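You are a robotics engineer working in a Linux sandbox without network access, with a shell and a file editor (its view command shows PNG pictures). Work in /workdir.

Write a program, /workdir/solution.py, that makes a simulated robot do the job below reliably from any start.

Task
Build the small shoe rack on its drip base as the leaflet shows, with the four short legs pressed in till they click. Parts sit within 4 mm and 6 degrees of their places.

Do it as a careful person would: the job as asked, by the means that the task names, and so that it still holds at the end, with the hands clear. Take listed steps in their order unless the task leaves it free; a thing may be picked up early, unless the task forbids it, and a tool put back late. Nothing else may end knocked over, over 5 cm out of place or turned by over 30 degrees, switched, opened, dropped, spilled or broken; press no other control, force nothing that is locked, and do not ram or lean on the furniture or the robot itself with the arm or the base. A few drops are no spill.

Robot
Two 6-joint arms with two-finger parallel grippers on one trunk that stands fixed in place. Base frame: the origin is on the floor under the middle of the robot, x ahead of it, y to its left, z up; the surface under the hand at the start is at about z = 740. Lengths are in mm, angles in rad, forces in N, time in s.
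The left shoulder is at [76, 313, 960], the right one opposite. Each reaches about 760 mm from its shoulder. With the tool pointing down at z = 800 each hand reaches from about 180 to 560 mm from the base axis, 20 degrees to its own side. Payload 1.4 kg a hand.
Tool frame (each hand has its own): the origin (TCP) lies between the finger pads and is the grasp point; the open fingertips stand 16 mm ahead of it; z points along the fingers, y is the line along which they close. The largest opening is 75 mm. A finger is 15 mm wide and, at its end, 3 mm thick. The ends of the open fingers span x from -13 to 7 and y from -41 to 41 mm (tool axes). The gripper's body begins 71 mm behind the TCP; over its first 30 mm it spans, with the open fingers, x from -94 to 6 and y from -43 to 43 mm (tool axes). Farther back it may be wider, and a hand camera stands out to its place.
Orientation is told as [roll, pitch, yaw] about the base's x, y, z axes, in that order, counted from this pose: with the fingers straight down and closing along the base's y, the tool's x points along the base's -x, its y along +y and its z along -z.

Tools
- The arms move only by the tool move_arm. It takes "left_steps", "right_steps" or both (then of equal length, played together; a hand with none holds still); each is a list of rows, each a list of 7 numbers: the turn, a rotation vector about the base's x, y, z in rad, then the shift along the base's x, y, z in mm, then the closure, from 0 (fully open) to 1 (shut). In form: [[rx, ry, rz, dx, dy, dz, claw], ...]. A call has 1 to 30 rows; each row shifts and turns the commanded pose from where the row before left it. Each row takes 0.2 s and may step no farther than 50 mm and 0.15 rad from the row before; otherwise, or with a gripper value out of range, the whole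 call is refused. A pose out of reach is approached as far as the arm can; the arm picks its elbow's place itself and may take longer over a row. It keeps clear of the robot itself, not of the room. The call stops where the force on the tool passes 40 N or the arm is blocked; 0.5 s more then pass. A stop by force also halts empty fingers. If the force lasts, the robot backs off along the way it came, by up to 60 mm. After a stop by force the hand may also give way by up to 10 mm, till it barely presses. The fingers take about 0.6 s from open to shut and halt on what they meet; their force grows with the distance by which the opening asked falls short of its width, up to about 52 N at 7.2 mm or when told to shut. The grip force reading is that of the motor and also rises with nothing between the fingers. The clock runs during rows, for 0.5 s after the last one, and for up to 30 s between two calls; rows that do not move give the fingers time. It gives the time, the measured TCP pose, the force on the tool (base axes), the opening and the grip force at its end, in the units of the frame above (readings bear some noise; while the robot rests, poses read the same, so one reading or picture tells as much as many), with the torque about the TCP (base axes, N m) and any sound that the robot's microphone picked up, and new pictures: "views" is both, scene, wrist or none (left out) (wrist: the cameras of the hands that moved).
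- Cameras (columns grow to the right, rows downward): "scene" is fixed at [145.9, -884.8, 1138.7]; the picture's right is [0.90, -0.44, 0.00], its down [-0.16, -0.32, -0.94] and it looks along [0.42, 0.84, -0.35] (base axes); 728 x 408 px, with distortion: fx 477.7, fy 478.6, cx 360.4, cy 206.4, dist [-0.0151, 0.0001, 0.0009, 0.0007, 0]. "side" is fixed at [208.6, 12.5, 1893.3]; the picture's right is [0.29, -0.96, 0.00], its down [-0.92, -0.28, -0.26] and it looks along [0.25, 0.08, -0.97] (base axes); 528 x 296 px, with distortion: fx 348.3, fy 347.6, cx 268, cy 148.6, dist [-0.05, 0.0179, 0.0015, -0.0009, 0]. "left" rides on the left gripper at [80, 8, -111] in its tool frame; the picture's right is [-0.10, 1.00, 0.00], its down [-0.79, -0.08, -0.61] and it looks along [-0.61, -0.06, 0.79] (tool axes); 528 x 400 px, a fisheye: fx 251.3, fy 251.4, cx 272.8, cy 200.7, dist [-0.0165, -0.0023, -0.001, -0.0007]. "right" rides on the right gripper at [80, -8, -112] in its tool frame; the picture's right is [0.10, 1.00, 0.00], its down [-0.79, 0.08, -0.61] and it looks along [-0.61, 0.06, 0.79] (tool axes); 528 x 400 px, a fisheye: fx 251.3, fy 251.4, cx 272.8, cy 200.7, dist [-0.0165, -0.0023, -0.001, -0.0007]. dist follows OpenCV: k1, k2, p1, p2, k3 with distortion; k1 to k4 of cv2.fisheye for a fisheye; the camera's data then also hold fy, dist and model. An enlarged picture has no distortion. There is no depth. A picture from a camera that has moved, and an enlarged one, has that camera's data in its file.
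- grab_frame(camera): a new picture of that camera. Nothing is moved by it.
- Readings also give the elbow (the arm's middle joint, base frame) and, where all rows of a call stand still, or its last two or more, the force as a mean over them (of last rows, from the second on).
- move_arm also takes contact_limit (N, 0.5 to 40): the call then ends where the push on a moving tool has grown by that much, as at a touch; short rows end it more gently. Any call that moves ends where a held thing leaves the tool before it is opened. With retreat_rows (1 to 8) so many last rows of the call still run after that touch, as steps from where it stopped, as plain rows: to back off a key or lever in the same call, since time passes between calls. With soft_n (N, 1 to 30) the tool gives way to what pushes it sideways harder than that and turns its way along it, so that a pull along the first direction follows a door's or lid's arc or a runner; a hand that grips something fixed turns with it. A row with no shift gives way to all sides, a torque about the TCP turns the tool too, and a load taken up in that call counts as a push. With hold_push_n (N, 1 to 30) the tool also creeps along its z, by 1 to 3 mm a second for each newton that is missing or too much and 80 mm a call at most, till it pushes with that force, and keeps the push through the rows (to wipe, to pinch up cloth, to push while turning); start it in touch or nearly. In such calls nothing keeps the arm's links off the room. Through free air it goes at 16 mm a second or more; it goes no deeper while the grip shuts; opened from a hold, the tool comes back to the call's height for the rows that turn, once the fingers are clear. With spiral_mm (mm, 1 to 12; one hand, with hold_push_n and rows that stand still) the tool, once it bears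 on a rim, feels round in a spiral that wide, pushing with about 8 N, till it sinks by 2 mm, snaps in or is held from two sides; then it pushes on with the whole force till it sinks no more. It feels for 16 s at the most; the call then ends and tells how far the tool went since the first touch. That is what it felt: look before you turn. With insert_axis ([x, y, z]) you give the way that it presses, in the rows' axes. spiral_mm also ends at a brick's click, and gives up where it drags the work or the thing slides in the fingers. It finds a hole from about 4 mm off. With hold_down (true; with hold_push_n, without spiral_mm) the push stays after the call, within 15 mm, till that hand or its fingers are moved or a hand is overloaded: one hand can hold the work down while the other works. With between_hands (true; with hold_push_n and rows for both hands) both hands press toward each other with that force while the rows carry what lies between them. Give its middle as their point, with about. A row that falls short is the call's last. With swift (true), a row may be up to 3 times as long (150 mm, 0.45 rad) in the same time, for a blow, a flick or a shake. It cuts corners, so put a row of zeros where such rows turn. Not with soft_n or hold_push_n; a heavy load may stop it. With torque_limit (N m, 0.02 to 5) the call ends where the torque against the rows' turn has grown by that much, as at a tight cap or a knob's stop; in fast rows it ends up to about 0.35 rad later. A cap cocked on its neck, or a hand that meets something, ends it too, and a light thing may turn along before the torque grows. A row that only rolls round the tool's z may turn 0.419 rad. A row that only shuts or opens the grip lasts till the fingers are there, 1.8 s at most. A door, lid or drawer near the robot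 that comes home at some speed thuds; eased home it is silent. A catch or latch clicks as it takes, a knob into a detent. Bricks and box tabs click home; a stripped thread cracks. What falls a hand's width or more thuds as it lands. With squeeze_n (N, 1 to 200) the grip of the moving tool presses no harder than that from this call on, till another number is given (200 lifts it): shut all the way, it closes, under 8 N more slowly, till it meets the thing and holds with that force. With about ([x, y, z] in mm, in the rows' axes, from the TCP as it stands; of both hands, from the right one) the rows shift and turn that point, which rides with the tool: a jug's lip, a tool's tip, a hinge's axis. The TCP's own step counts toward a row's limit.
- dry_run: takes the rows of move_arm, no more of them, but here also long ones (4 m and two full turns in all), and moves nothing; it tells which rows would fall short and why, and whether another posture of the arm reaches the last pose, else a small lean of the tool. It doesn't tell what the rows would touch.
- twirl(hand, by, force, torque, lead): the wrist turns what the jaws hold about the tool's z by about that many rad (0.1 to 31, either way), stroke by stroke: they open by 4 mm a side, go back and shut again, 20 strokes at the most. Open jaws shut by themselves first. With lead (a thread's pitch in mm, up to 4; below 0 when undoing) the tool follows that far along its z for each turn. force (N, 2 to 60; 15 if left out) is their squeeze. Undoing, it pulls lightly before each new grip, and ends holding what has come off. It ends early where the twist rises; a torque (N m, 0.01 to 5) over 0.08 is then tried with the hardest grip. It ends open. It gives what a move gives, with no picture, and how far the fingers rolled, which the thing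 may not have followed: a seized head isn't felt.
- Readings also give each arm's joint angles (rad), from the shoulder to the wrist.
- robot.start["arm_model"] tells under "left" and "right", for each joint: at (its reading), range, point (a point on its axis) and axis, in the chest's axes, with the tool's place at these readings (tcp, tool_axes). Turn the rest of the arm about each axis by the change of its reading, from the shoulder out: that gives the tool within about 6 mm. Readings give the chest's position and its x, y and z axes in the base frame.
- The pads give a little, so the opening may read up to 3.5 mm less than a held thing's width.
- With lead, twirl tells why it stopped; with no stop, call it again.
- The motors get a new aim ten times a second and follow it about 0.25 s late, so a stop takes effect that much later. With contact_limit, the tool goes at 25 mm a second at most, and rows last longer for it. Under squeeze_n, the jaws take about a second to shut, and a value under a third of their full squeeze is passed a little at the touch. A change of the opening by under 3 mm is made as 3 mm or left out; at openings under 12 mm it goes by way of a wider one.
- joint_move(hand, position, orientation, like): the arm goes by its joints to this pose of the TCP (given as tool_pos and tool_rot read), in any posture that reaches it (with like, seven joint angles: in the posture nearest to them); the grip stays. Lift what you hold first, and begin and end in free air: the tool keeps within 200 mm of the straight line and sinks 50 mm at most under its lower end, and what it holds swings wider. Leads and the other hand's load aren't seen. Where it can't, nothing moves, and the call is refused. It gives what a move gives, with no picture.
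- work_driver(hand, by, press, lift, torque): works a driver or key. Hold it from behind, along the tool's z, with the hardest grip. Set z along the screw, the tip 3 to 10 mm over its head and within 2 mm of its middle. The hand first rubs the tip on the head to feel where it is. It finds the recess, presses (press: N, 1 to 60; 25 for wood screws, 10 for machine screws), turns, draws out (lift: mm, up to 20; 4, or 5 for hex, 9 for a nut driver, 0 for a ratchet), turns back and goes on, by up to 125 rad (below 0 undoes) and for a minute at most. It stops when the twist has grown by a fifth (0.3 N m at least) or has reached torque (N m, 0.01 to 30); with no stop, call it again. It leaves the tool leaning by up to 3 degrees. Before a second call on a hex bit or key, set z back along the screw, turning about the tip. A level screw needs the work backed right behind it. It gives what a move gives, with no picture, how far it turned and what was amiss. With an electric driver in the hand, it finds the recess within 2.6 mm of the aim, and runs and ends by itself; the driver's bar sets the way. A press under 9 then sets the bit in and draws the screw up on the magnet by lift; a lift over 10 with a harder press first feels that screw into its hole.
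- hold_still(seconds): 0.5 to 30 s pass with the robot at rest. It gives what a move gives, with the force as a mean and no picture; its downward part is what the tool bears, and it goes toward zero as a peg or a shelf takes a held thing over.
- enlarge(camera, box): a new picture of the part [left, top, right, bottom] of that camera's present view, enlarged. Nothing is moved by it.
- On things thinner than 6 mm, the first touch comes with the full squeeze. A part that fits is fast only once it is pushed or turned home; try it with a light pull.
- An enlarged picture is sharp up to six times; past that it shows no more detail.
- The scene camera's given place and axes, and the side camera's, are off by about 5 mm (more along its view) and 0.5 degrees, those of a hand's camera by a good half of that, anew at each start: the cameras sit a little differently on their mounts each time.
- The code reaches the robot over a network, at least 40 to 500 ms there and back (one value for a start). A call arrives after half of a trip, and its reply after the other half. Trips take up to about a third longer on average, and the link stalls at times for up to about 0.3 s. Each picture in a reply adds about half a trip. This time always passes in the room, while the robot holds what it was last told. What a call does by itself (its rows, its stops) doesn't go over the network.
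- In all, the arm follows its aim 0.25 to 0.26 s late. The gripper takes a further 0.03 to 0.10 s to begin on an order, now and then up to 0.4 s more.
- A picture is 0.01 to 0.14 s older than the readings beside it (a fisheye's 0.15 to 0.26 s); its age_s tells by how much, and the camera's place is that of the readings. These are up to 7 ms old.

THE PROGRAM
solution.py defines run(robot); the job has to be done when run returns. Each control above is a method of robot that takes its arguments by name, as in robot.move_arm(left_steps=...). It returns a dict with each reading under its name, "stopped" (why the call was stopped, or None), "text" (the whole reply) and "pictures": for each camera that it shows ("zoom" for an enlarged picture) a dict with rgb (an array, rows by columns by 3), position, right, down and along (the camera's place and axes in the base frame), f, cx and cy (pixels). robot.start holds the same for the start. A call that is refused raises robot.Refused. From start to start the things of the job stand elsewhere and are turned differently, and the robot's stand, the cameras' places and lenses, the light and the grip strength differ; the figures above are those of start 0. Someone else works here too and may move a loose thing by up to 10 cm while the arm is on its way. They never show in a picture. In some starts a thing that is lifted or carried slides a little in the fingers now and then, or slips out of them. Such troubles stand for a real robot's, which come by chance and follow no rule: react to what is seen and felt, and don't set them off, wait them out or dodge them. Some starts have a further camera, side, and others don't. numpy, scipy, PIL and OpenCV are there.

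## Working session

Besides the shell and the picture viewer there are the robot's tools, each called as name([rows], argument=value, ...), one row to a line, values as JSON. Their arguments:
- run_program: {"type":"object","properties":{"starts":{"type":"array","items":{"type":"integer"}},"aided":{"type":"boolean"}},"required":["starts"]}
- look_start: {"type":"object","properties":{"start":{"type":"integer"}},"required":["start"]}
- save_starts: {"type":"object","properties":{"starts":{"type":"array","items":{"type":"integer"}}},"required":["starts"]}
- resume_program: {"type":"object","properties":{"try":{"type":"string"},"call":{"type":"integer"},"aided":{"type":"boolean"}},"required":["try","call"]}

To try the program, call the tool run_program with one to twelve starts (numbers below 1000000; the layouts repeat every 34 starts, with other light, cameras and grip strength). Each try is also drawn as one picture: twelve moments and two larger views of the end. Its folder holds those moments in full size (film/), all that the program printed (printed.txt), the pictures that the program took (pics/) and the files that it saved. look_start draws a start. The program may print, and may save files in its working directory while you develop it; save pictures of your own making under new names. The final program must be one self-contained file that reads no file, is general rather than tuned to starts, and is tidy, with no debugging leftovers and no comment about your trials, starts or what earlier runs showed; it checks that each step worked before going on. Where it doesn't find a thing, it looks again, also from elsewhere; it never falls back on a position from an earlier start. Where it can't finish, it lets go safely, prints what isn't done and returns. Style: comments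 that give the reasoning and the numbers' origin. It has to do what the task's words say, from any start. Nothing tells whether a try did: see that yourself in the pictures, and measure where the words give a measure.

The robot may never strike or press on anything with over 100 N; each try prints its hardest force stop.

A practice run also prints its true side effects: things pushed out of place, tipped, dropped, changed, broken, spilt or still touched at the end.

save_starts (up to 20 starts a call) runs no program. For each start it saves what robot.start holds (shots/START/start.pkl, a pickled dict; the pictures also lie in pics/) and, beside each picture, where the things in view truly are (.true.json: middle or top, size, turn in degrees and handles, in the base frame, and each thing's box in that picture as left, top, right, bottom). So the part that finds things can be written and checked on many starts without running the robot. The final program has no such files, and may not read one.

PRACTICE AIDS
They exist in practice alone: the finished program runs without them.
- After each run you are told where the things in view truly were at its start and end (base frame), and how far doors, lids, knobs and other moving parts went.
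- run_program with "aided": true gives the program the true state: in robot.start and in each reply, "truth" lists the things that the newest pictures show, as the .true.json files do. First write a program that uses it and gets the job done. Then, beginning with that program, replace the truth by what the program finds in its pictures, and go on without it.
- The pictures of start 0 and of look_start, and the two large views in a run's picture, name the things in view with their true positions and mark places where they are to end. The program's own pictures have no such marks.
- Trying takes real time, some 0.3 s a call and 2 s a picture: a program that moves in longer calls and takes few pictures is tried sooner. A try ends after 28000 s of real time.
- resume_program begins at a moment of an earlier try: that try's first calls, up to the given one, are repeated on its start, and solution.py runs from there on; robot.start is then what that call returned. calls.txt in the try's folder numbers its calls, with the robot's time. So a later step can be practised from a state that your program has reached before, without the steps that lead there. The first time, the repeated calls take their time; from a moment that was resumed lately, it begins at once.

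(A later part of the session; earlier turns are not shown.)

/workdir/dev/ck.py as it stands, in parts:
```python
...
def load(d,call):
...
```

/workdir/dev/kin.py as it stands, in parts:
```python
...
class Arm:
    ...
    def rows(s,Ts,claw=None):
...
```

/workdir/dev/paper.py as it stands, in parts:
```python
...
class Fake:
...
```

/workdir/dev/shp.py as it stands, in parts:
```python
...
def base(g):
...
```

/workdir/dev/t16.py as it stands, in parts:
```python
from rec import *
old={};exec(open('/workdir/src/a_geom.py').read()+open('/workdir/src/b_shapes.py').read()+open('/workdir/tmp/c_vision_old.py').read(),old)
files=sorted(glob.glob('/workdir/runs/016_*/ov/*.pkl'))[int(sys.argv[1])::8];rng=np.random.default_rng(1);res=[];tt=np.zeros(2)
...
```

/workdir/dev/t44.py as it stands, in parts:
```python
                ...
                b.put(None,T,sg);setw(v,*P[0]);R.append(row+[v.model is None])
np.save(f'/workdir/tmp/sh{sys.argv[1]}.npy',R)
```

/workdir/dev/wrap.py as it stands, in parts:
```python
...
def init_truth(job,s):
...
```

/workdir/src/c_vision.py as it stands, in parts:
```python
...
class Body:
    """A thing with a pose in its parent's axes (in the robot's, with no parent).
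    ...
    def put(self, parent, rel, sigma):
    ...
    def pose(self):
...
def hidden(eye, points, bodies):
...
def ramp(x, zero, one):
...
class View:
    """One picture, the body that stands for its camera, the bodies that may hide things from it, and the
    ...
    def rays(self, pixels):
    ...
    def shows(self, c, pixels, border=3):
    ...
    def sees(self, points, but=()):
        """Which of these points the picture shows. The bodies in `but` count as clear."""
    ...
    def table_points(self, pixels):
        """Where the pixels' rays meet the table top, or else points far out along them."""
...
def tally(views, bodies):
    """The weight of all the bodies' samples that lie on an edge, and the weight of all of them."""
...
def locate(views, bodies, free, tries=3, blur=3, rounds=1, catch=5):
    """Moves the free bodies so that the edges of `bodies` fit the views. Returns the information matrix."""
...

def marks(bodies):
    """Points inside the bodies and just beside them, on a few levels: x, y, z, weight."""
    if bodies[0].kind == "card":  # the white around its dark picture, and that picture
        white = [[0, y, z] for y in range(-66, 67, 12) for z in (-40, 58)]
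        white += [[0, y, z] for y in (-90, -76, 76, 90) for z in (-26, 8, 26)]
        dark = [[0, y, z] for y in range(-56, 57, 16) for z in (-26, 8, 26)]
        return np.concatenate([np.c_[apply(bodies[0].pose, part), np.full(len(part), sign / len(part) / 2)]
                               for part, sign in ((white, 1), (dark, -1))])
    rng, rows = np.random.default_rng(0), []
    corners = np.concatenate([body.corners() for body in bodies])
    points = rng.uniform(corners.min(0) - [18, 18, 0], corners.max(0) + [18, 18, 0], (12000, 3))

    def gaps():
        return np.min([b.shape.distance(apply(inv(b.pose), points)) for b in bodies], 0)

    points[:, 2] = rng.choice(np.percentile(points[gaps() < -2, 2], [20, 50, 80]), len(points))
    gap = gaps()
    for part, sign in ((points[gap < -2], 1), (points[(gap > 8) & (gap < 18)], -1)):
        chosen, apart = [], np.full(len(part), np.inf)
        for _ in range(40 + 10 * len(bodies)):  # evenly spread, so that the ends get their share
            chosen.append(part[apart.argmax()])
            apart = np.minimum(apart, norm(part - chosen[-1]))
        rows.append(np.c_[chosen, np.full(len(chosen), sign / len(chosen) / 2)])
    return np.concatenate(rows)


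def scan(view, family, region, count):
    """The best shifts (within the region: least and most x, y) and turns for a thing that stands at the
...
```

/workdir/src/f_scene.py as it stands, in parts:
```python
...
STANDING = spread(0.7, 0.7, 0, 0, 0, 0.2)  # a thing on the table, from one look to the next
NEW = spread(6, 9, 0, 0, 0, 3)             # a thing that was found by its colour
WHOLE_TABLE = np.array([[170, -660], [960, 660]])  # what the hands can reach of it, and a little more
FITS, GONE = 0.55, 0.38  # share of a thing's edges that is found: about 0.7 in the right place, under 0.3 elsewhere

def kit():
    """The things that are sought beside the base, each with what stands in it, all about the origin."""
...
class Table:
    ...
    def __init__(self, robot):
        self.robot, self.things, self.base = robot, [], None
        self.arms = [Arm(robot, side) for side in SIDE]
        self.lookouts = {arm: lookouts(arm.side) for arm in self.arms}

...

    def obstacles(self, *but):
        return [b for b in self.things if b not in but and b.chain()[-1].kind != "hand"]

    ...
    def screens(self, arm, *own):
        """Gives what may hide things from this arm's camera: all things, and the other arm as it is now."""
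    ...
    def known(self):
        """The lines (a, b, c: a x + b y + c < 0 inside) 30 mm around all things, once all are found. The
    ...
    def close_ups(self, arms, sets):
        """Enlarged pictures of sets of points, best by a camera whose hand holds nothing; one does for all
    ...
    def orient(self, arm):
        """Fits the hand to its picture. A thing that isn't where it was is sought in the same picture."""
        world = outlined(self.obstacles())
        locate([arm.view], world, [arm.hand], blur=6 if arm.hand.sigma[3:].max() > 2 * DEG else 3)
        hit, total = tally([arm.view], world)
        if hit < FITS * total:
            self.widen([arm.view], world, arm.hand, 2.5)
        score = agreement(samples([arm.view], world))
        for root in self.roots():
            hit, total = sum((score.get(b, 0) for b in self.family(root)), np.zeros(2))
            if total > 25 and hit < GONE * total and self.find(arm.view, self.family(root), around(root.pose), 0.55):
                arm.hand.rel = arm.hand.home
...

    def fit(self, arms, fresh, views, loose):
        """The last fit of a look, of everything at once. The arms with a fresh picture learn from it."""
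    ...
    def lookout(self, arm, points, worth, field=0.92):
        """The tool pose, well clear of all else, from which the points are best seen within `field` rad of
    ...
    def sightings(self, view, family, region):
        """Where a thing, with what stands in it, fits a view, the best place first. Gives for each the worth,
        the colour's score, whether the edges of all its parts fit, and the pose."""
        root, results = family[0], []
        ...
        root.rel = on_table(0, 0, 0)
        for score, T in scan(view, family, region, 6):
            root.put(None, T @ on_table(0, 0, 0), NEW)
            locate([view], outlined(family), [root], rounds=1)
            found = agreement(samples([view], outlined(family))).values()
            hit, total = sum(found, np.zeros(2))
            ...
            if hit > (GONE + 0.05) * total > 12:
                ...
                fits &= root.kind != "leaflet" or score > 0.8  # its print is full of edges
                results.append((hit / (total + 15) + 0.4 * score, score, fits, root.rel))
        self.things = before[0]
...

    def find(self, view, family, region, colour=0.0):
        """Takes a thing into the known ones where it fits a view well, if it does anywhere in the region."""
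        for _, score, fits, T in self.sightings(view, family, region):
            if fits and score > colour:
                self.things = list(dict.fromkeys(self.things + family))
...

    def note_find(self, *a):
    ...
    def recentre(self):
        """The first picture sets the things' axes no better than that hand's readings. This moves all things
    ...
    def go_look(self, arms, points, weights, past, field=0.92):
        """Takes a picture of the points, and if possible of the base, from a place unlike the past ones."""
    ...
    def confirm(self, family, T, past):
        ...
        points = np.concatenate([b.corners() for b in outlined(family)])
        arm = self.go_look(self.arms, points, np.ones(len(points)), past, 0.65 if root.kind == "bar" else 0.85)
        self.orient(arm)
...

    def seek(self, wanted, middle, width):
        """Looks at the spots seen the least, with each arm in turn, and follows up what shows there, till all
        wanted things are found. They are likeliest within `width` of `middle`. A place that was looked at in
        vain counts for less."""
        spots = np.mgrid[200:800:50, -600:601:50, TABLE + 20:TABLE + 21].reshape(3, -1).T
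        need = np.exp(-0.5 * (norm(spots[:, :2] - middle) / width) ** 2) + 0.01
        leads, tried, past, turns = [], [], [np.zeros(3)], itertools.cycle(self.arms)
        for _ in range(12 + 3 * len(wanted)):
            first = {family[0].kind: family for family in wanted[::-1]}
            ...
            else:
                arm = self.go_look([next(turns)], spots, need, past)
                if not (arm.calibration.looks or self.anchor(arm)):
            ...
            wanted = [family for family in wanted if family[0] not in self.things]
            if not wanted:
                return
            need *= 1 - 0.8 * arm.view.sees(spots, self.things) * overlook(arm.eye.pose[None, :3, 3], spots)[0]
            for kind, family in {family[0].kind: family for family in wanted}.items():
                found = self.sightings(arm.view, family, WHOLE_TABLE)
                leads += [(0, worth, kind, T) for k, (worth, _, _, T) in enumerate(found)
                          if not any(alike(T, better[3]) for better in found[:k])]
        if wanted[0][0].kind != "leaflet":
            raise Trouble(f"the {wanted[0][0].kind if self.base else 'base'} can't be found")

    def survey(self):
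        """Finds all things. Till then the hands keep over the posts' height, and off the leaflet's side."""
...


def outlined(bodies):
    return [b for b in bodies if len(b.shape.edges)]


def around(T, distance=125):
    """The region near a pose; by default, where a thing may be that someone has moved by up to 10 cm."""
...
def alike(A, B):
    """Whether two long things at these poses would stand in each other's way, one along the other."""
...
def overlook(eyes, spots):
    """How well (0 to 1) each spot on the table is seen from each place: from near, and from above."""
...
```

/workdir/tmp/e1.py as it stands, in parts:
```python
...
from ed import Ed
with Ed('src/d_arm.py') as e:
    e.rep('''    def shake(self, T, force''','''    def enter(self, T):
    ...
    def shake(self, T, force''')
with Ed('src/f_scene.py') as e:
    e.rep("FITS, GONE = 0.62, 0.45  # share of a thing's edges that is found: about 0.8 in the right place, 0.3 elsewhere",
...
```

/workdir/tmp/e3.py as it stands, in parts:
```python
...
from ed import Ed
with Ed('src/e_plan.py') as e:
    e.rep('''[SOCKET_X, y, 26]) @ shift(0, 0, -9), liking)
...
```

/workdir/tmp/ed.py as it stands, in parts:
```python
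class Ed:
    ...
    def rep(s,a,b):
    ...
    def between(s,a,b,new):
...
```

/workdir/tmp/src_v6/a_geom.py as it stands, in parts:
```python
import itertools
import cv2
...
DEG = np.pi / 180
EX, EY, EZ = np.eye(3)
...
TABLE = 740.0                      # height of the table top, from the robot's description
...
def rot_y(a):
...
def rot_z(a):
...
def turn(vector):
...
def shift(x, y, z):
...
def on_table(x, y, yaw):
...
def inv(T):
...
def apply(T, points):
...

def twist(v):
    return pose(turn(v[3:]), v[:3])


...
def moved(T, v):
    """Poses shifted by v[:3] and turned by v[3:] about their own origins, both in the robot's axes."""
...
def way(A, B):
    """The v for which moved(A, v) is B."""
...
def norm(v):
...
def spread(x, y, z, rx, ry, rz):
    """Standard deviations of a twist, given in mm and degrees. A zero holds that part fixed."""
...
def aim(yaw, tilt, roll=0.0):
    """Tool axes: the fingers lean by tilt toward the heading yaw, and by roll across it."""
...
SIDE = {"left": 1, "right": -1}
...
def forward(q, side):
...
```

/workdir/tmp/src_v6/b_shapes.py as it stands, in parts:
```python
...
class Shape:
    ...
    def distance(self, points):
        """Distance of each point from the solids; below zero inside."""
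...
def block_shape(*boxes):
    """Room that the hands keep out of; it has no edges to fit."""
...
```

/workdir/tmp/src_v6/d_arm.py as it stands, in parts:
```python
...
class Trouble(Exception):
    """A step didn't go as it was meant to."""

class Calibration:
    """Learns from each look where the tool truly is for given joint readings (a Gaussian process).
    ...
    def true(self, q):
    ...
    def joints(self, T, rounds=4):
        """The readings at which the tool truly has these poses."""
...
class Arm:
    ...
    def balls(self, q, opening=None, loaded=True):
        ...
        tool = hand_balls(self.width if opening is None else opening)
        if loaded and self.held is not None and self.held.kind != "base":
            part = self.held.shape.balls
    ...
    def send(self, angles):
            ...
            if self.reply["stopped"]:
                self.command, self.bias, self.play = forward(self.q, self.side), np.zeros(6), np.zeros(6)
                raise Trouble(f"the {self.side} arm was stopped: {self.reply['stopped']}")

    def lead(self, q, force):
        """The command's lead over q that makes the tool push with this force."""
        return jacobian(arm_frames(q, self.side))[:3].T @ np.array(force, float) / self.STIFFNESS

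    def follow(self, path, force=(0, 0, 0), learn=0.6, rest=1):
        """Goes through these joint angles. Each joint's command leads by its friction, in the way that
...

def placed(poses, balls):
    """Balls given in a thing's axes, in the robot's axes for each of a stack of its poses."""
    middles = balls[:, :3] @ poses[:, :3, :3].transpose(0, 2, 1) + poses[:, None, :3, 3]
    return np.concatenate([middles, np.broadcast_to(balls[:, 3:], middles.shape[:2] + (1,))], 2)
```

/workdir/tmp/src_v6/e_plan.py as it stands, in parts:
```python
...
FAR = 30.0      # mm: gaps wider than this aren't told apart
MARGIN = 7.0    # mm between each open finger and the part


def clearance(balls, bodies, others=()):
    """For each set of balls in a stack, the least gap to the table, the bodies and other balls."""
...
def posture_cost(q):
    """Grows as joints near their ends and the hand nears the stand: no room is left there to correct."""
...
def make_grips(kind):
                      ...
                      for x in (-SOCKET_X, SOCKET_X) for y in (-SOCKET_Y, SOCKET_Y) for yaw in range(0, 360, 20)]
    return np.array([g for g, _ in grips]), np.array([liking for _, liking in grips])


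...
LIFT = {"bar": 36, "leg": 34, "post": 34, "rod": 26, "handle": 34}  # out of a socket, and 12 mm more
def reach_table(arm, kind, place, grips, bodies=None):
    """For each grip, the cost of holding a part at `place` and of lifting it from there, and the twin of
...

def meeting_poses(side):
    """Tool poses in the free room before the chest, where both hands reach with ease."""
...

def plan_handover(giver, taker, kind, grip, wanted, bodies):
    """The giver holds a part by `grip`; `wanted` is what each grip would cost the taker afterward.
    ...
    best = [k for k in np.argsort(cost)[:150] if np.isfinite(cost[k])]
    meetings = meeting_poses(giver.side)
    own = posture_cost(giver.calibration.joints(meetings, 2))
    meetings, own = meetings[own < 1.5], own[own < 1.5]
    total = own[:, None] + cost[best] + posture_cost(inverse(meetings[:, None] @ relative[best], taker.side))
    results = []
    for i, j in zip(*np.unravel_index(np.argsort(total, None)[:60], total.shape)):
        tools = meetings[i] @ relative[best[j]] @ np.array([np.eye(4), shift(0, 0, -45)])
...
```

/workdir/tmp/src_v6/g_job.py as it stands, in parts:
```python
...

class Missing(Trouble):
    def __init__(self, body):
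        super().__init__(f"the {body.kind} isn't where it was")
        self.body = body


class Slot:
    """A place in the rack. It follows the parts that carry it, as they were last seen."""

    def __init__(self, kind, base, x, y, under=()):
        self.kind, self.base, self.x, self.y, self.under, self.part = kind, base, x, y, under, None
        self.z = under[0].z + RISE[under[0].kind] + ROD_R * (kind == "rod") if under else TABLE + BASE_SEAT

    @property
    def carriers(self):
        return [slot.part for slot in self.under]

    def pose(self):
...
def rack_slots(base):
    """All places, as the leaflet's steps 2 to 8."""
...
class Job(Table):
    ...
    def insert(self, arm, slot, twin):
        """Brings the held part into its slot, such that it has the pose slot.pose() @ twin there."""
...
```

```bash
cd /workdir; grep -A24 "== drag" runs/025_start65/printed.txt | cut -c1-170 | head -44; grep "vs truth base" runs/025_start65/printed.txt; python3 -c "
import json;print(json.load(open('/workdir/shots/31/pics/000_scene.true.json'))['things'][0])"
```

```text
== drag cost 0.8 right [-158.  -73.   34.] z[ 0.38  0.32 -0.87] -> [528.  19.] -41
    [74] open r 38 -> 38.3 [0.4 -0.0 0.5 0.0 0.0 0.2]
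    [75] go r [447.9 -99.7 797.8] err [-0.5 1.1 0.5 -0.0 -0.2 0.1] q [0.48 0.54 1.93 0.12 0.09 0.22] t 215.7
      find bar 0.32 [ 453. -182.] 92 hit 36/64 worst 0.55
      find hand fit [448. -98.] -141 hit 351/494 worst 0.00
  [76] look18 x1 r[0.7 0.3 2.0 0.2 0.0 0.1] base:0.81[0.1 -0.2 0.0 0.0 0.0 -0.0] 1.2s
    [77] line r [448.0 -99.9 797.8] err [1.5 1.3 0.9 0.3 -0.3 -0.0] F [-2. -0.  0.] 
    [78] shake r [448.0 -99.9 797.8] err [-1.1 -0.8 -1.2 -0.3 0.3 -0.0] F [-0.  0. -0.] ()
    [79] line r [447.4 -100.3 785.2] err [0.5 1.2 1.5 0.6 -0.1 0.1] F [-1. -1.  1.] 
    [80] line r [448.0 -99.9 773.8] err [0.6 -0.2 1.3 -0.2 -0.1 -0.2] F [ 0. -1.  1.] 
    [81] open r 0 -> 24.1 [-0.3 0.5 -0.1 0.3 0.1 0.1]
    [82] line r [418.8 -58.1 775.0] err [7.8 -5.2 -0.2 -0.4 -1.4 -0.2] F [ 4.  0. -3.] 
    [83] line r [394.5 -15.6 775.0] err [3.1 -3.4 -0.6 -0.5 -0.9 -1.2] F [ 1. -2. -3.] 
    [84] line r [375.5 27.2 775.0] err [3.1 -9.0 -0.9 -1.3 -0.5 -1.3] F [ 1. -4. -1.] 
    [85] line r [361.7 69.4 775.0] err [1.0 -8.4 -0.2 -1.4 -0.0 -0.6] F [ 0. -9.  2.] 
    [87] open r 38 -> 37.8 [-7.5 6.4 -0.6 0.8 1.0 1.1]
    [88] line r [340.0 67.6 802.4] err [-8.9 11.9 0.3 1.4 1.1 1.7] F [ 1.  3. -0.] 
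      find hand wide [333.  80.] -180 hit 295/603 worst 0.49
      find base 0.51 [537.  50.] -27 hit 104/139 worst 0.75
      find base 0.38 [465.  88.] -27 hit -1/184 worst -0.00
      find base 0.36 [537.  50.] -28 hit 103/139 worst 0.74
      find base 0.35 [527.  55.] -27 hit 35/156 worst 0.23
      find base 0.35 [521.  57.] -26 hit -19/170 worst -0.11
      find base 0.35 [534.  86.] 33 hit -39/134 worst -0.29
      find hand fit [333.  80.] -180 hit 311/596 worst 0.00
   vs truth base [1.3 -4.0] -0.6
{'name': 'drip base', 'centre': [607.0, -27.0, 754.0], 'size': [360.0, 190.0, 28.0], 'yaw': 179.0, 'tilt': 0, 'foot_top_z': [740.0, 768.0], 'box': [286, 215, 482, 273]}
```

```bash
cd /workdir; export OMP_NUM_THREADS=1 OPENBLAS_NUM_THREADS=1; cat > dev/t46.py <<'EOF'
from paper import *
job=Job(Fake(0))
for s in range(34):
    init_truth(job,s);b=job.base;r={}
    for sl in sum(rack_slots(b),[]):
        g,l=GRIPS[sl.kind]
        c=[min((reach_table(a,sl.kind,sl.pose(),g,B)[0]+l).min() for a in job.arms) for B in (None,[b])]
        r[sl.kind]=np.maximum(r.get(sl.kind,0),c)
    print(s,b.pose[:2,3],' '.join(f'{k} {v[0]:.1f}/{v[1]:.1f}' for k,v in r.items()))
EOF
python3 dev/t46.py
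```

```text
0 [527.  20.] leg 0.1/0.3 bar 0.1/0.1 rod 0.1/0.1 post 0.1/0.1 handle 0.1/0.2
1 [512.  48.] leg 0.1/0.3 bar 0.1/0.1 rod 0.1/0.1 post 0.1/0.1 handle 0.2/0.2
2 [ 465. -115.] leg 0.1/0.3 bar 0.1/0.2 rod 0.1/0.1 post 0.1/0.1 handle 0.2/0.2
3 [700. -23.] leg 1.5/inf bar 0.7/0.7 rod 0.3/0.3 post 1.4/1.4 handle 1.2/1.2
4 [501. -18.] leg 0.1/0.3 bar 0.1/0.1 rod 0.1/0.1 post 0.1/0.1 handle 0.1/0.2
5 [517. -72.] leg 0.1/0.3 bar 0.1/0.2 rod 0.1/0.1 post 0.1/0.1 handle 0.2/0.2
6 [573. -33.] leg 0.2/0.4 bar 0.2/0.2 rod 0.1/0.2 post 0.3/0.3 handle 0.3/0.3
7 [626.  29.] leg 0.3/0.4 bar 0.3/0.3 rod 0.2/0.2 post 0.5/0.5 handle 0.4/0.4
8 [437.  27.] leg 0.1/0.3 bar 0.1/0.1 rod 0.1/0.1 post 0.1/0.1 handle 0.1/0.1
9 [584.  23.] leg 0.1/0.3 bar 0.1/0.2 rod 0.1/0.2 post 0.3/0.3 handle 0.2/0.2
10 [532. -26.] leg 0.1/0.3 bar 0.1/0.1 rod 0.1/0.1 post 0.1/0.2 handle 0.2/0.2
11 [495. -71.] leg 0.1/0.3 bar 0.1/0.1 rod 0.1/0.1 post 0.1/0.1 handle 0.2/0.2
12 [578.  80.] leg 0.3/0.4 bar 0.3/0.3 rod 0.1/0.2 post 0.4/0.4 handle 0.3/0.4
13 [574. -21.] leg 0.1/0.3 bar 0.1/0.2 rod 0.1/0.2 post 0.3/0.3 handle 0.2/0.3
14 [617. -41.] leg 0.4/0.5 bar 0.3/0.3 rod 0.2/0.2 post 0.5/0.6 handle 0.5/0.5
15 [510. -65.] leg 0.1/0.3 bar 0.1/0.1 rod 0.1/0.1 post 0.1/0.1 handle 0.2/0.2
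16 [605. -75.] leg 0.3/0.4 bar 0.3/0.3 rod 0.2/0.2 post 0.5/0.5 handle 0.4/0.4
17 [557.  33.] leg 0.1/0.3 bar 0.1/0.2 rod 0.1/0.2 post 0.2/0.2 handle 0.2/0.2
18 [474.  41.] leg 0.1/0.3 bar 0.1/0.1 rod 0.1/0.1 post 0.1/0.1 handle 0.1/0.2
19 [469.  23.] leg 0.1/0.3 bar 0.1/0.1 rod 0.1/0.1 post 0.1/0.1 handle 0.1/0.2
20 [ 595. -110.] leg 0.3/0.4 bar 0.4/0.4 rod 0.2/0.2 post 0.3/0.3 handle 0.4/0.4
21 [598. -31.] leg 0.3/0.4 bar 0.2/0.2 rod 0.1/0.2 post 0.3/0.3 handle 0.3/0.3
22 [585. -55.] leg 0.4/0.5 bar 0.3/0.3 rod 0.1/0.1 post 0.5/0.5 handle 0.4/0.4
23 [644. -70.] leg 0.5/0.7 bar 0.5/0.5 rod 0.2/0.2 post 0.7/0.7 handle 0.6/0.6
24 [510. -61.] leg 0.1/0.3 bar 0.1/0.1 rod 0.1/0.1 post 0.1/0.1 handle 0.2/0.2
25 [441. -11.] leg 0.1/0.3 bar 0.1/0.1 rod 0.1/0.1 post 0.1/0.1 handle 0.1/0.1
26 [533.  91.] leg 0.1/0.3 bar 0.2/0.2 rod 0.1/0.2 post 0.1/0.2 handle 0.2/0.2
27 [531. -33.] leg 0.1/0.3 bar 0.1/0.1 rod 0.1/0.1 post 0.1/0.1 handle 0.2/0.2
28 [551.  80.] leg 0.1/0.3 bar 0.2/0.2 rod 0.1/0.2 post 0.2/0.2 handle 0.2/0.2
29 [437.   9.] leg 0.1/0.3 bar 0.1/0.1 rod 0.1/0.1 post 0.1/0.1 handle 0.1/0.1
30 [622. 137.] leg 0.6/0.6 bar 0.6/0.6 rod 0.2/0.2 post 0.7/0.8 handle 0.6/0.6
31 [607. -27.] leg 1.7/inf bar inf/inf rod 0.2/0.2 post 1.5/1.6 handle inf/inf
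32 [ 579. -122.] leg 0.9/7.1 bar inf/inf rod 0.1/0.1 post 0.9/0.9 handle 1.2/1.2
33 [485.  34.] leg 0.1/0.3 bar 0.1/0.1 rod 0.1/0.1 post 0.1/0.1 handle 0.1/0.2
```

```bash
cd /workdir; export OMP_NUM_THREADS=1 OPENBLAS_NUM_THREADS=1; python3 - <<'EOF'
import sys;sys.path.insert(0,'/workdir/tmp')
from ed import Ed
with Ed('src/d_arm.py') as e:
    e.rep('''class Calibration:''','''class Missing(Trouble):
    """A thing doesn't show where it should."""

    def __init__(self, body, what="isn't where it was"):
        super().__init__(f"the {body.kind} {what}")
        self.body = body


class Dropped(Missing):
    """A part has slipped out of the fingers."""


class DeadEnd(Trouble):
    """Trying again won't help."""


class Calibration:''')
    e.rep('''                self.command, self.bias, self.play = forward(self.q, self.side), np.zeros(6), np.zeros(6)
                raise Trouble(f"the {self.side} arm was stopped: {self.reply['stopped']}")
''','''                self.command, self.bias, self.play = forward(self.q, self.side), np.zeros(6), np.zeros(6)
            if self.held and self.width < WIDTH[self.held.kind] - 5:  # the pads give by 3.5 mm at the most
                part, self.held = self.held, None
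                part.put(None, part.pose, np.zeros(6))
                raise Dropped(part, "slipped out of the fingers")
            if self.reply["stopped"]:
                raise Trouble(f"the {self.side} arm was stopped: {self.reply['stopped']}")
''')
    e.rep('''if loaded and self.held is not None and self.held.kind != "base":''','''if loaded and self.held:''')
    e.between('''

def placed(poses, balls):''',None,'')
with Ed('src/a_geom.py') as e:
    e.rep('''def twist(v):''','''def placed(poses, balls):
    """Balls (x, y, z, radius) given in a thing's axes, in the robot's axes for each of a stack of its poses."""
    middles = balls[:, :3] @ poses[:, :3, :3].transpose(0, 2, 1) + poses[:, None, :3, 3]
    return np.concatenate([middles, np.broadcast_to(balls[:, 3:], middles.shape[:2] + (1,))], 2)


def twist(v):''')
with Ed('src/c_vision.py') as e:
    e.rep('''        chosen, apart = [], np.full(len(part), np.inf)
        for _ in range(40 + 10 * len(bodies)):  # evenly spread, so that the ends get their share
            chosen.append(part[apart.argmax()])
            apart = np.minimum(apart, norm(part - chosen[-1]))
        rows.append(np.c_[chosen, np.full(len(chosen), sign / len(chosen) / 2)])
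''','''        chosen = evenly(part, 40 + 10 * len(bodies))
        rows.append(np.c_[chosen, np.full(len(chosen), sign / len(chosen) / 2)])
''')
    e.rep('''def marks(bodies):''','''def evenly(points, count):
    """So many of the points, evenly spread, so that a thing's ends get their share."""
    chosen, apart = [], np.full(len(points), np.inf)
    for _ in range(count):
        chosen.append(points[apart.argmax()])
        apart = np.minimum(apart, norm(points - chosen[-1]))
    return np.array(chosen)


def marks(bodies):''')
open('src/c_vision.py','a').write('''

def odd_map(view, base):
    """For every second pixel: +1 where something shows that is neither wood nor base, -1 where they show,
    and 0 where a known part or an arm does. Anything wider than a part, like the floor, counts as -1."""
    bright, cool = view.bright[::2, ::2], view.cool[::2, ::2]
    pixels = 2 * np.indices(cool.shape)[::-1].reshape(2, -1).T
    points, eye = view.table_points(pixels), view.eye.pose[:3, 3]
    covered = hidden(eye, points, [b for b in view.screens() if b.kind not in ("base", "holder")])
    free = (view.shows(100 * view.rays(pixels), pixels) & ~covered).reshape(cool.shape)
    tray = free & hidden(eye, points, [base]).reshape(cool.shape)
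    shade, blue = (np.median(tone[tray]) if tray.sum() > 300 else usual for tone, usual in ((bright, -0.35), (cool, 0.6)))
    unlike_base = np.maximum(ramp(abs(cool - blue), 0.06, 0.12), ramp(bright - shade, 0.5, 0.8))
    odd = cv2.medianBlur(np.minimum(ramp(cool, 0.12, 0.28), unlike_base).astype(np.float32), 3)
    odd = cv2.morphologyEx(odd, cv2.MORPH_TOPHAT, cv2.getStructuringElement(cv2.MORPH_ELLIPSE, (31, 31)))
    return (2 * odd - 1) * cv2.erode(free.astype(np.float32), np.ones((3, 3)))


def fallen_poses(maps, shape):
    """Poses, the best first, at which a part would fill the odd spots in these (view, odd map) pairs.

    Many poses, lying on a side or tilted a little, are tried on the odd spots' rays; the best of them
    are then improved by random steps.
    """
    rng, middle, size = np.random.default_rng(len(maps)), (shape.low + shape.high) / 2, norm(shape.high - shape.low) / 2
    inside = rng.uniform(shape.low, shape.high, (6000, 3))
    inside = np.c_[evenly(inside[shape.distance(inside) < -2.5], 28) - middle, np.zeros(28)]

    def score(poses):
        points, votes = placed(poses, inside)[..., :3], 0
        for view, odd in maps:
            pixels = view.pixels(apply(inv(view.eye.pose), points)) / 2
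            votes += cv2.remap(odd, pixels.astype(np.float32), None, cv2.INTER_LINEAR).mean(1)
        balls = placed(poses, shape.balls - np.r_[middle, 0])
        height = (balls[..., 2] - balls[..., 3]).min(1) - TABLE
        return votes / len(maps) - 0.002 * height - 0.05 * np.maximum(-height - 2, 0)

    spots = [np.zeros((0, 3))]
    for view, odd in maps:
        pixels, eye = 2 * np.argwhere(odd > 0.5)[:, ::-1], view.eye.pose[:3, 3]
        floor = view.table_points(pixels)
        floor = floor[(floor[:, 2] < TABLE + 2) & (norm(floor - eye) < 600)]
        if len(floor):
            floor = rng.choice(floor, 30000 // len(maps))
            spots.append(floor + (eye - floor) * (3 + rng.exponential(25, (len(floor), 1))) / (eye[2] - TABLE))
    spots = np.concatenate(spots)
    if not len(spots):
        return []
    n, poses = len(spots), np.tile(np.eye(4), (len(spots), 1, 1))
    tilts = rng.normal(size=(n, 3)) * rng.choice([0.02, 0.3], (n, 1))
    sides = rng.choice(Rotation.create_group("O").as_matrix(), n)
    poses[:, :3, :3] = turn(np.outer(rng.uniform(0, 2 * np.pi, n), EZ)) @ turn(tilts) @ sides
    poses[:, :3, 3] = spots - np.einsum("nij,nj->ni", poses[:, :3, :3], rng.choice(inside[:, :3], n))
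    poses = poses[np.argsort(-np.concatenate([score(part) for part in np.array_split(poses, 6)]))[:300]]
    for step in np.geomspace(12, 1.5, 12):
        steps = rng.normal(size=(len(poses), 20, 6)) * step * rng.random((len(poses), 20, 6)) * np.repeat([1, 1.5 / size], 3)
        steps[:, 0] = 0
        tries = moved(np.repeat(poses, 20, 0), steps.reshape(-1, 6))
        scores = score(tries).reshape(-1, 20)
        poses = tries[20 * np.arange(len(poses)) + scores.argmax(1)]
    order, results = np.argsort(-scores.max(1))[:(scores.max(1) > 0.1).sum()], []
    while len(order) and len(results) < 4:
        results.append(poses[order[0]] @ shift(*-middle))
        points = placed(poses[order], inside)[..., :3]
        order = order[cdist(points[0], points.reshape(-1, 3)).min(0).reshape(len(order), -1).max(1) > 12]
    return results
''')
with Ed('src/e_plan.py') as e:
    e.rep('''MARGIN = 7.0    # mm between each open finger and the part
''','''MARGIN = 7.0    # mm between each open finger and the part
FINGERTIPS = shift(0, 0, -15)  # a grip that keeps the fingers off the table under a thin part
''')
    e.rep('''    return np.array([g for g, _ in grips]), np.array([liking for _, liking in grips])
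''','''    grips += [(grip, 10 + abs(lean) / 30) for lean in range(-30, 31, 10) for grip in spare_grips(kind, lean * DEG)]
    return np.array([g for g, _ in grips]), np.array([liking for _, liking in grips])


def spare_grips(kind, lean):
    """Grips for a part that has fallen and lies on its side, or upside down."""
    if kind in ("leg", "post"):
        length = SHAPES[kind].high[2]
        return [pose(aim(0, np.pi / 2 + lean), [0, 0, share * length]) @ FINGERTIPS for share in (0.2, 0.35, 0.5, 0.65, 0.8)]
    along = aim(90 * DEG, lean)
    if kind == "rod":
        return [pose(along, [0, y, 0]) @ FINGERTIPS for y in (-90, -45, 0)]
    if kind == "handle":
        return [pose(rot_y(side * DEG) @ along, [0, y, HOOP_TOP]) @ FINGERTIPS for y in (-35, 0, 35) for side in (-90, 90)]
    if kind == "bar":  # over its teeth, by the fingers' front halves, or else from below
        return [pose(rot_y(side * DEG) @ rot_z(end) @ along, [0, y * np.cos(end), 23]) @ shift(0, 0, -back)
                for side, back in ((-90, 10), (90, 10), (180, 5)) for end in (0, np.pi) for y in (-44, -20, 20)]
    return []
''')
    e.between('def meeting_poses(side):','def plan_handover','''def meeting_poses(side, bodies):
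    """Tool poses in the free room before the chest, where both hands reach with ease, and their costs: a part
    that slips should fall on the table, and not far."""
    places = np.array([[[x, 0, z, 110]] for x in (330, 420, 500) for z in (900, 980, 1060)], float)
    places = places[clearance(places, bodies) > 0, 0, :3]
    turns = [aim(-SIDE[side] * yaw * DEG, tilt * DEG) @ rot_z(roll * DEG)
             for yaw in range(0, 91, 15) for tilt in range(15, 106, 15) for roll in range(-105, 106, 15)]
    costs = (places[:, 2] - 900) / 300 + ramp(places[:, 0] - front_of(bodies), 60, 0)
    return np.array([pose(R, place) for place in places for R in turns]), np.repeat(costs, len(turns))


def front_of(bodies):
    """The least x to which the table is known to reach."""
    return min(b.corners()[:, 0].min() for b in bodies if b.parent is None)


''')
    e.rep('''    meetings = meeting_poses(giver.side)
    own = posture_cost(giver.calibration.joints(meetings, 2))
    meetings, own = meetings[own < 1.5], own[own < 1.5]
''','''    meetings, own = meeting_poses(giver.side, bodies)
    own = own + posture_cost(giver.calibration.joints(meetings, 2))
    meetings, own = (part[np.argsort(own)[:1500]] for part in (meetings, own))
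''')
    e.rep('''np.argsort(total, None)[:60], total.shape''','''np.argsort(total, None)[:min(120, np.isfinite(total).sum())], total.shape''')
with Ed('src/f_scene.py') as e:
    e.rep('''NEW = spread(6, 9, 0, 0, 0, 3)             # a thing that was found by its colour
''','''NEW = spread(6, 9, 0, 0, 0, 3)             # a thing that was found by its colour
FALLEN = spread(3, 3, 3, 3, 3, 3)          # and a part that was found as an odd spot
''')
    e.rep('''        self.robot, self.things, self.base = robot, [], None
''','''        self.robot, self.things, self.base = robot, [], None
        self.lost = []  # things, each with what stands in it, that are to be found again
''')
    e.rep('around(root.pose), 0.55):','around(root.pose)):')
    e.rep('''    def find(self, view, family, region, colour=0.0):''','''    def find(self, view, family, region):''')
    e.rep('''        for _, score, fits, T in self.sightings(view, family, region):
            if fits and score > colour:''','''        for _, fits, T in self.sightings(view, family, region):
            if fits:''')
    e.rep('''Gives for each the worth,
        the colour's score, whether the edges of all its parts fit, and the pose."""''','''Gives for each the worth,
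        whether the edges of all its parts fit, and the pose."""''')
    e.rep('''results.append((hit / (total + 15) + 0.4 * score, score, fits, root.rel))''','''results.append((hit / (total + 15) + 0.4 * score, fits, root.rel))''')
    e.rep('''                leads += [(0, worth, kind, T) for k, (worth, _, _, T) in enumerate(found)
                          if not any(alike(T, better[3]) for better in found[:k])]
        if wanted[0][0].kind != "leaflet":
            raise Trouble(f"the {wanted[0][0].kind if self.base else 'base'} can't be found")
''','''                leads += [(0, worth, kind, T) for k, (worth, _, T) in enumerate(found)
                          if not any(alike(T, better[2]) for better in found[:k])]
        return [family[0] for family in wanted]
''')
    e.rep('''            if not wanted:
                return
''','''            if not wanted:
                break
''')
    e.rep('''wanted things are found. They are likeliest within `width` of `middle`. A place that was looked at in
        vain counts for less."""
        spots = np.mgrid[200:800:50, -600:601:50, TABLE + 20:TABLE + 21].reshape(3, -1).T
        need = np.exp(-0.5 * (norm(spots[:, :2] - middle) / width) ** 2) + 0.01
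        leads, tried, past, turns = [], [], [np.zeros(3)], itertools.cycle(self.arms)
''','''wanted things are found. They are likeliest within `width` of `middle`. A place that was looked at in
        vain counts for less. Returns what isn't found."""
        need, leads, tried, past, turns = likelihood(middle, width), [], [], [np.zeros(3)], itertools.cycle(self.free_arms())
''')
    e.rep('arm = self.go_look([next(turns)], spots, need, past)','arm = self.go_look([next(turns)], SPOTS, need, past)')
    e.rep('''            need *= 1 - 0.8 * arm.view.sees(spots, self.things) * overlook(arm.eye.pose[None, :3, 3], spots)[0]
''','''            need *= 1 - 0.8 * arm.view.sees(SPOTS, self.things) * overlook(arm.eye.pose[None, :3, 3], SPOTS)[0]
''')
    e.rep('arm = self.go_look(self.arms, points, np.ones(len(points)), past, 0.65','arm = self.go_look(self.free_arms(), points, np.ones(len(points)), past, 0.65')
    e.rep('''        for score, T in scan(view, family, region, 6):
''','''        for score, T in scan(view, family, region, 6):
            if root.kind in ("base", "rest") and T[:3, 0] @ before[1][:3, 0] < 0:  # both ends look alike
                T = T @ pose(rot_z(np.pi))
''')
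    e.rep('''    def obstacles(self, *but):''','''    def free_arms(self):
        return [arm for arm in self.arms if not arm.held]

    def obstacles(self, *but):''')
    e.rep('''FITS, GONE =''','''SPOTS = np.mgrid[200:900:50, -600:601:50, TABLE + 20:TABLE + 21].reshape(3, -1).T
FITS, GONE =''')
    e.between('    def survey(self):','def outlined(bodies)','''    @contextlib.contextmanager
    def keeping_off(self, *boxes):
        """Meanwhile the hands keep out of these boxes over the table, in which unknown things may be."""
        unknown = Body("unknown", block_shape(*boxes), None, on_table(0, 0, 0))
        self.things.append(unknown)
        try:
            yield
        finally:
            self.things.remove(unknown)

    def survey(self):
        """Finds all things. Till then the hands keep over the posts' height, and off the leaflet's side."""
        with self.keeping_off(([150, -900, 0], [1200, 900, 140]), ([560, -900, 0], [1200, 900, 270])):
            missing = self.seek(kit(), [500, 0], 260)
        if missing and missing[0].kind != "leaflet":
            raise DeadEnd(f"the {missing[0].kind if self.base else 'base'} can't be found")
        self.recentre()
        self.surveyed = True

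    # -- finding again ---------------------------------------------------------------------------
    def overview(self, points, weights, past, enlarged=False):
        """A look by a free arm from a lookout. Its views stay true when the arm moves on."""
        arm = self.go_look(self.free_arms(), points, weights, past, 0.7 if enlarged else 0.92)
        self.orient(arm)
        views = [arm.view] + (self.close_ups([arm], [points]) if enlarged else [])
        self.fit([arm], [arm], views, [])
        hand = Body("hand", arm.hand.shape, None, arm.pose)
        eye = Body("eye", None, hand, arm.eye.rel)
        eye.wood = arm.eye.wood
        return [View(view.lens, eye, self.screens(arm, hand), self.known()) for view in views]

    def fit_fallen(self, part, views, starts):
        """Fits a part from each of these poses, a bar also turned over. Returns the best fit's pose and its
        lead over the other ways round."""
        middle, results = (part.shape.low + part.shape.high) / 2, []
        flips = [(1, 1, 1), (1, -1, -1), (-1, 1, -1), (-1, -1, 1)][:4 if part.kind == "bar" else 1]
        for T, flip in itertools.product(starts, flips):
            part.put(None, T @ pose(np.diag(flip), middle - middle * flip), FALLEN)
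            locate(views, [part], [part], tries=2)
            hit, total = tally(views, [part])
            sunk = max(-3 - clearance(placed(part.pose[None], part.shape.balls), [
                b for b in self.obstacles(part) if b.kind != "unknown"])[0], 0)
            self.note_find(part, 'fallen', hit, total, sunk)
            results.append((hit - GONE * total - 2 * sunk, part.pose))
        worth, T = max(results, key=lambda r: r[0])
        return T, worth - max((w for w, U in results if len(flips) > 1 and norm(way(T, U)[3:]) > 1), default=0)

    def hunt(self, part):
        """Seeks a part that may lie in any way, first around where it was. What looks like it is looked at
        closely, till it fits from two sides. Tells whether it was found."""
        guess, need = part.pose, likelihood(part.corners().mean(0)[:2], 60)
        maps, views, past, promising, agreed = [], [], [np.zeros(3)], False, 0
        for _ in range(16):
            part.rel = guess
            new = self.overview(part.corners(), np.ones(8), past, True) if promising else self.overview(SPOTS, need, past)
            need *= 1 - 0.6 * new[0].sees(SPOTS) * overlook(new[0].eye.pose[None, :3, 3], SPOTS)[0]
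            maps, views = maps[-2:] + [(new[0], odd_map(new[0], self.base))], views[-4:] + new
            self.things.append(part)
            guess, lead = self.fit_fallen(part, views, [guess] + fallen_poses(maps, part.shape)[:1 if agreed else 4])
            part.rel = guess
            (hit, total), (all_hit, all_total) = tally(new, [part]), tally(views, [part])
            agreed = (agreed + (hit > (GONE + 0.08) * total > 6)) * promising
            promising = all_hit > GONE * all_total > 4
            self.note_hunt(part, maps, views, agreed, lead)
            if promising and agreed >= 2 and lead > 10:
                part.put(self.base, inv(self.base.pose) @ guess, FALLEN / 2)
                return True
            self.things.remove(part)
        return False

    def note_hunt(self, *a):
        pass

    def forget(self, body):
        self.lost.append(self.family(body))
        self.things = [b for b in self.things if b not in self.lost[-1]]

    def find_lost(self):
        """A thing that stood on the table is sought standing, as someone may have moved it; a part also lying."""
        while self.lost:
            family = self.lost[0]
            body, corners = family[0], np.concatenate([b.corners() for b in family])
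            stood = body.parent is None and body.sigma.any()
            height = corners[:, 2].max() - TABLE if stood else BAR_HEIGHT
            with self.keeping_off(([*corners.min(0)[:2] - 100, 0], [*corners.max(0)[:2] + 100, height])):
                body.put(None, body.pose, body.sigma)
                last = body.pose
                if not stood or body.kind in ("leg", "post") or self.seek([family], last[:2, 3], 80):
                    body.rel = last
                    if body.kind not in LIFT or not self.hunt(body):
                        raise DeadEnd(f"the {body.kind} can't be found")
            self.lost.pop(0)


def likelihood(middle, width):
    """For each of the spots on the table, how likely a thing is there."""
    return np.exp(-0.5 * (norm(SPOTS[:, :2] - middle) / width) ** 2) + 0.01


''')
with Ed('src/a_geom.py') as e: e.rep('import itertools','import contextlib\nimport itertools\n')
EOF
```

```text
(no output)
```

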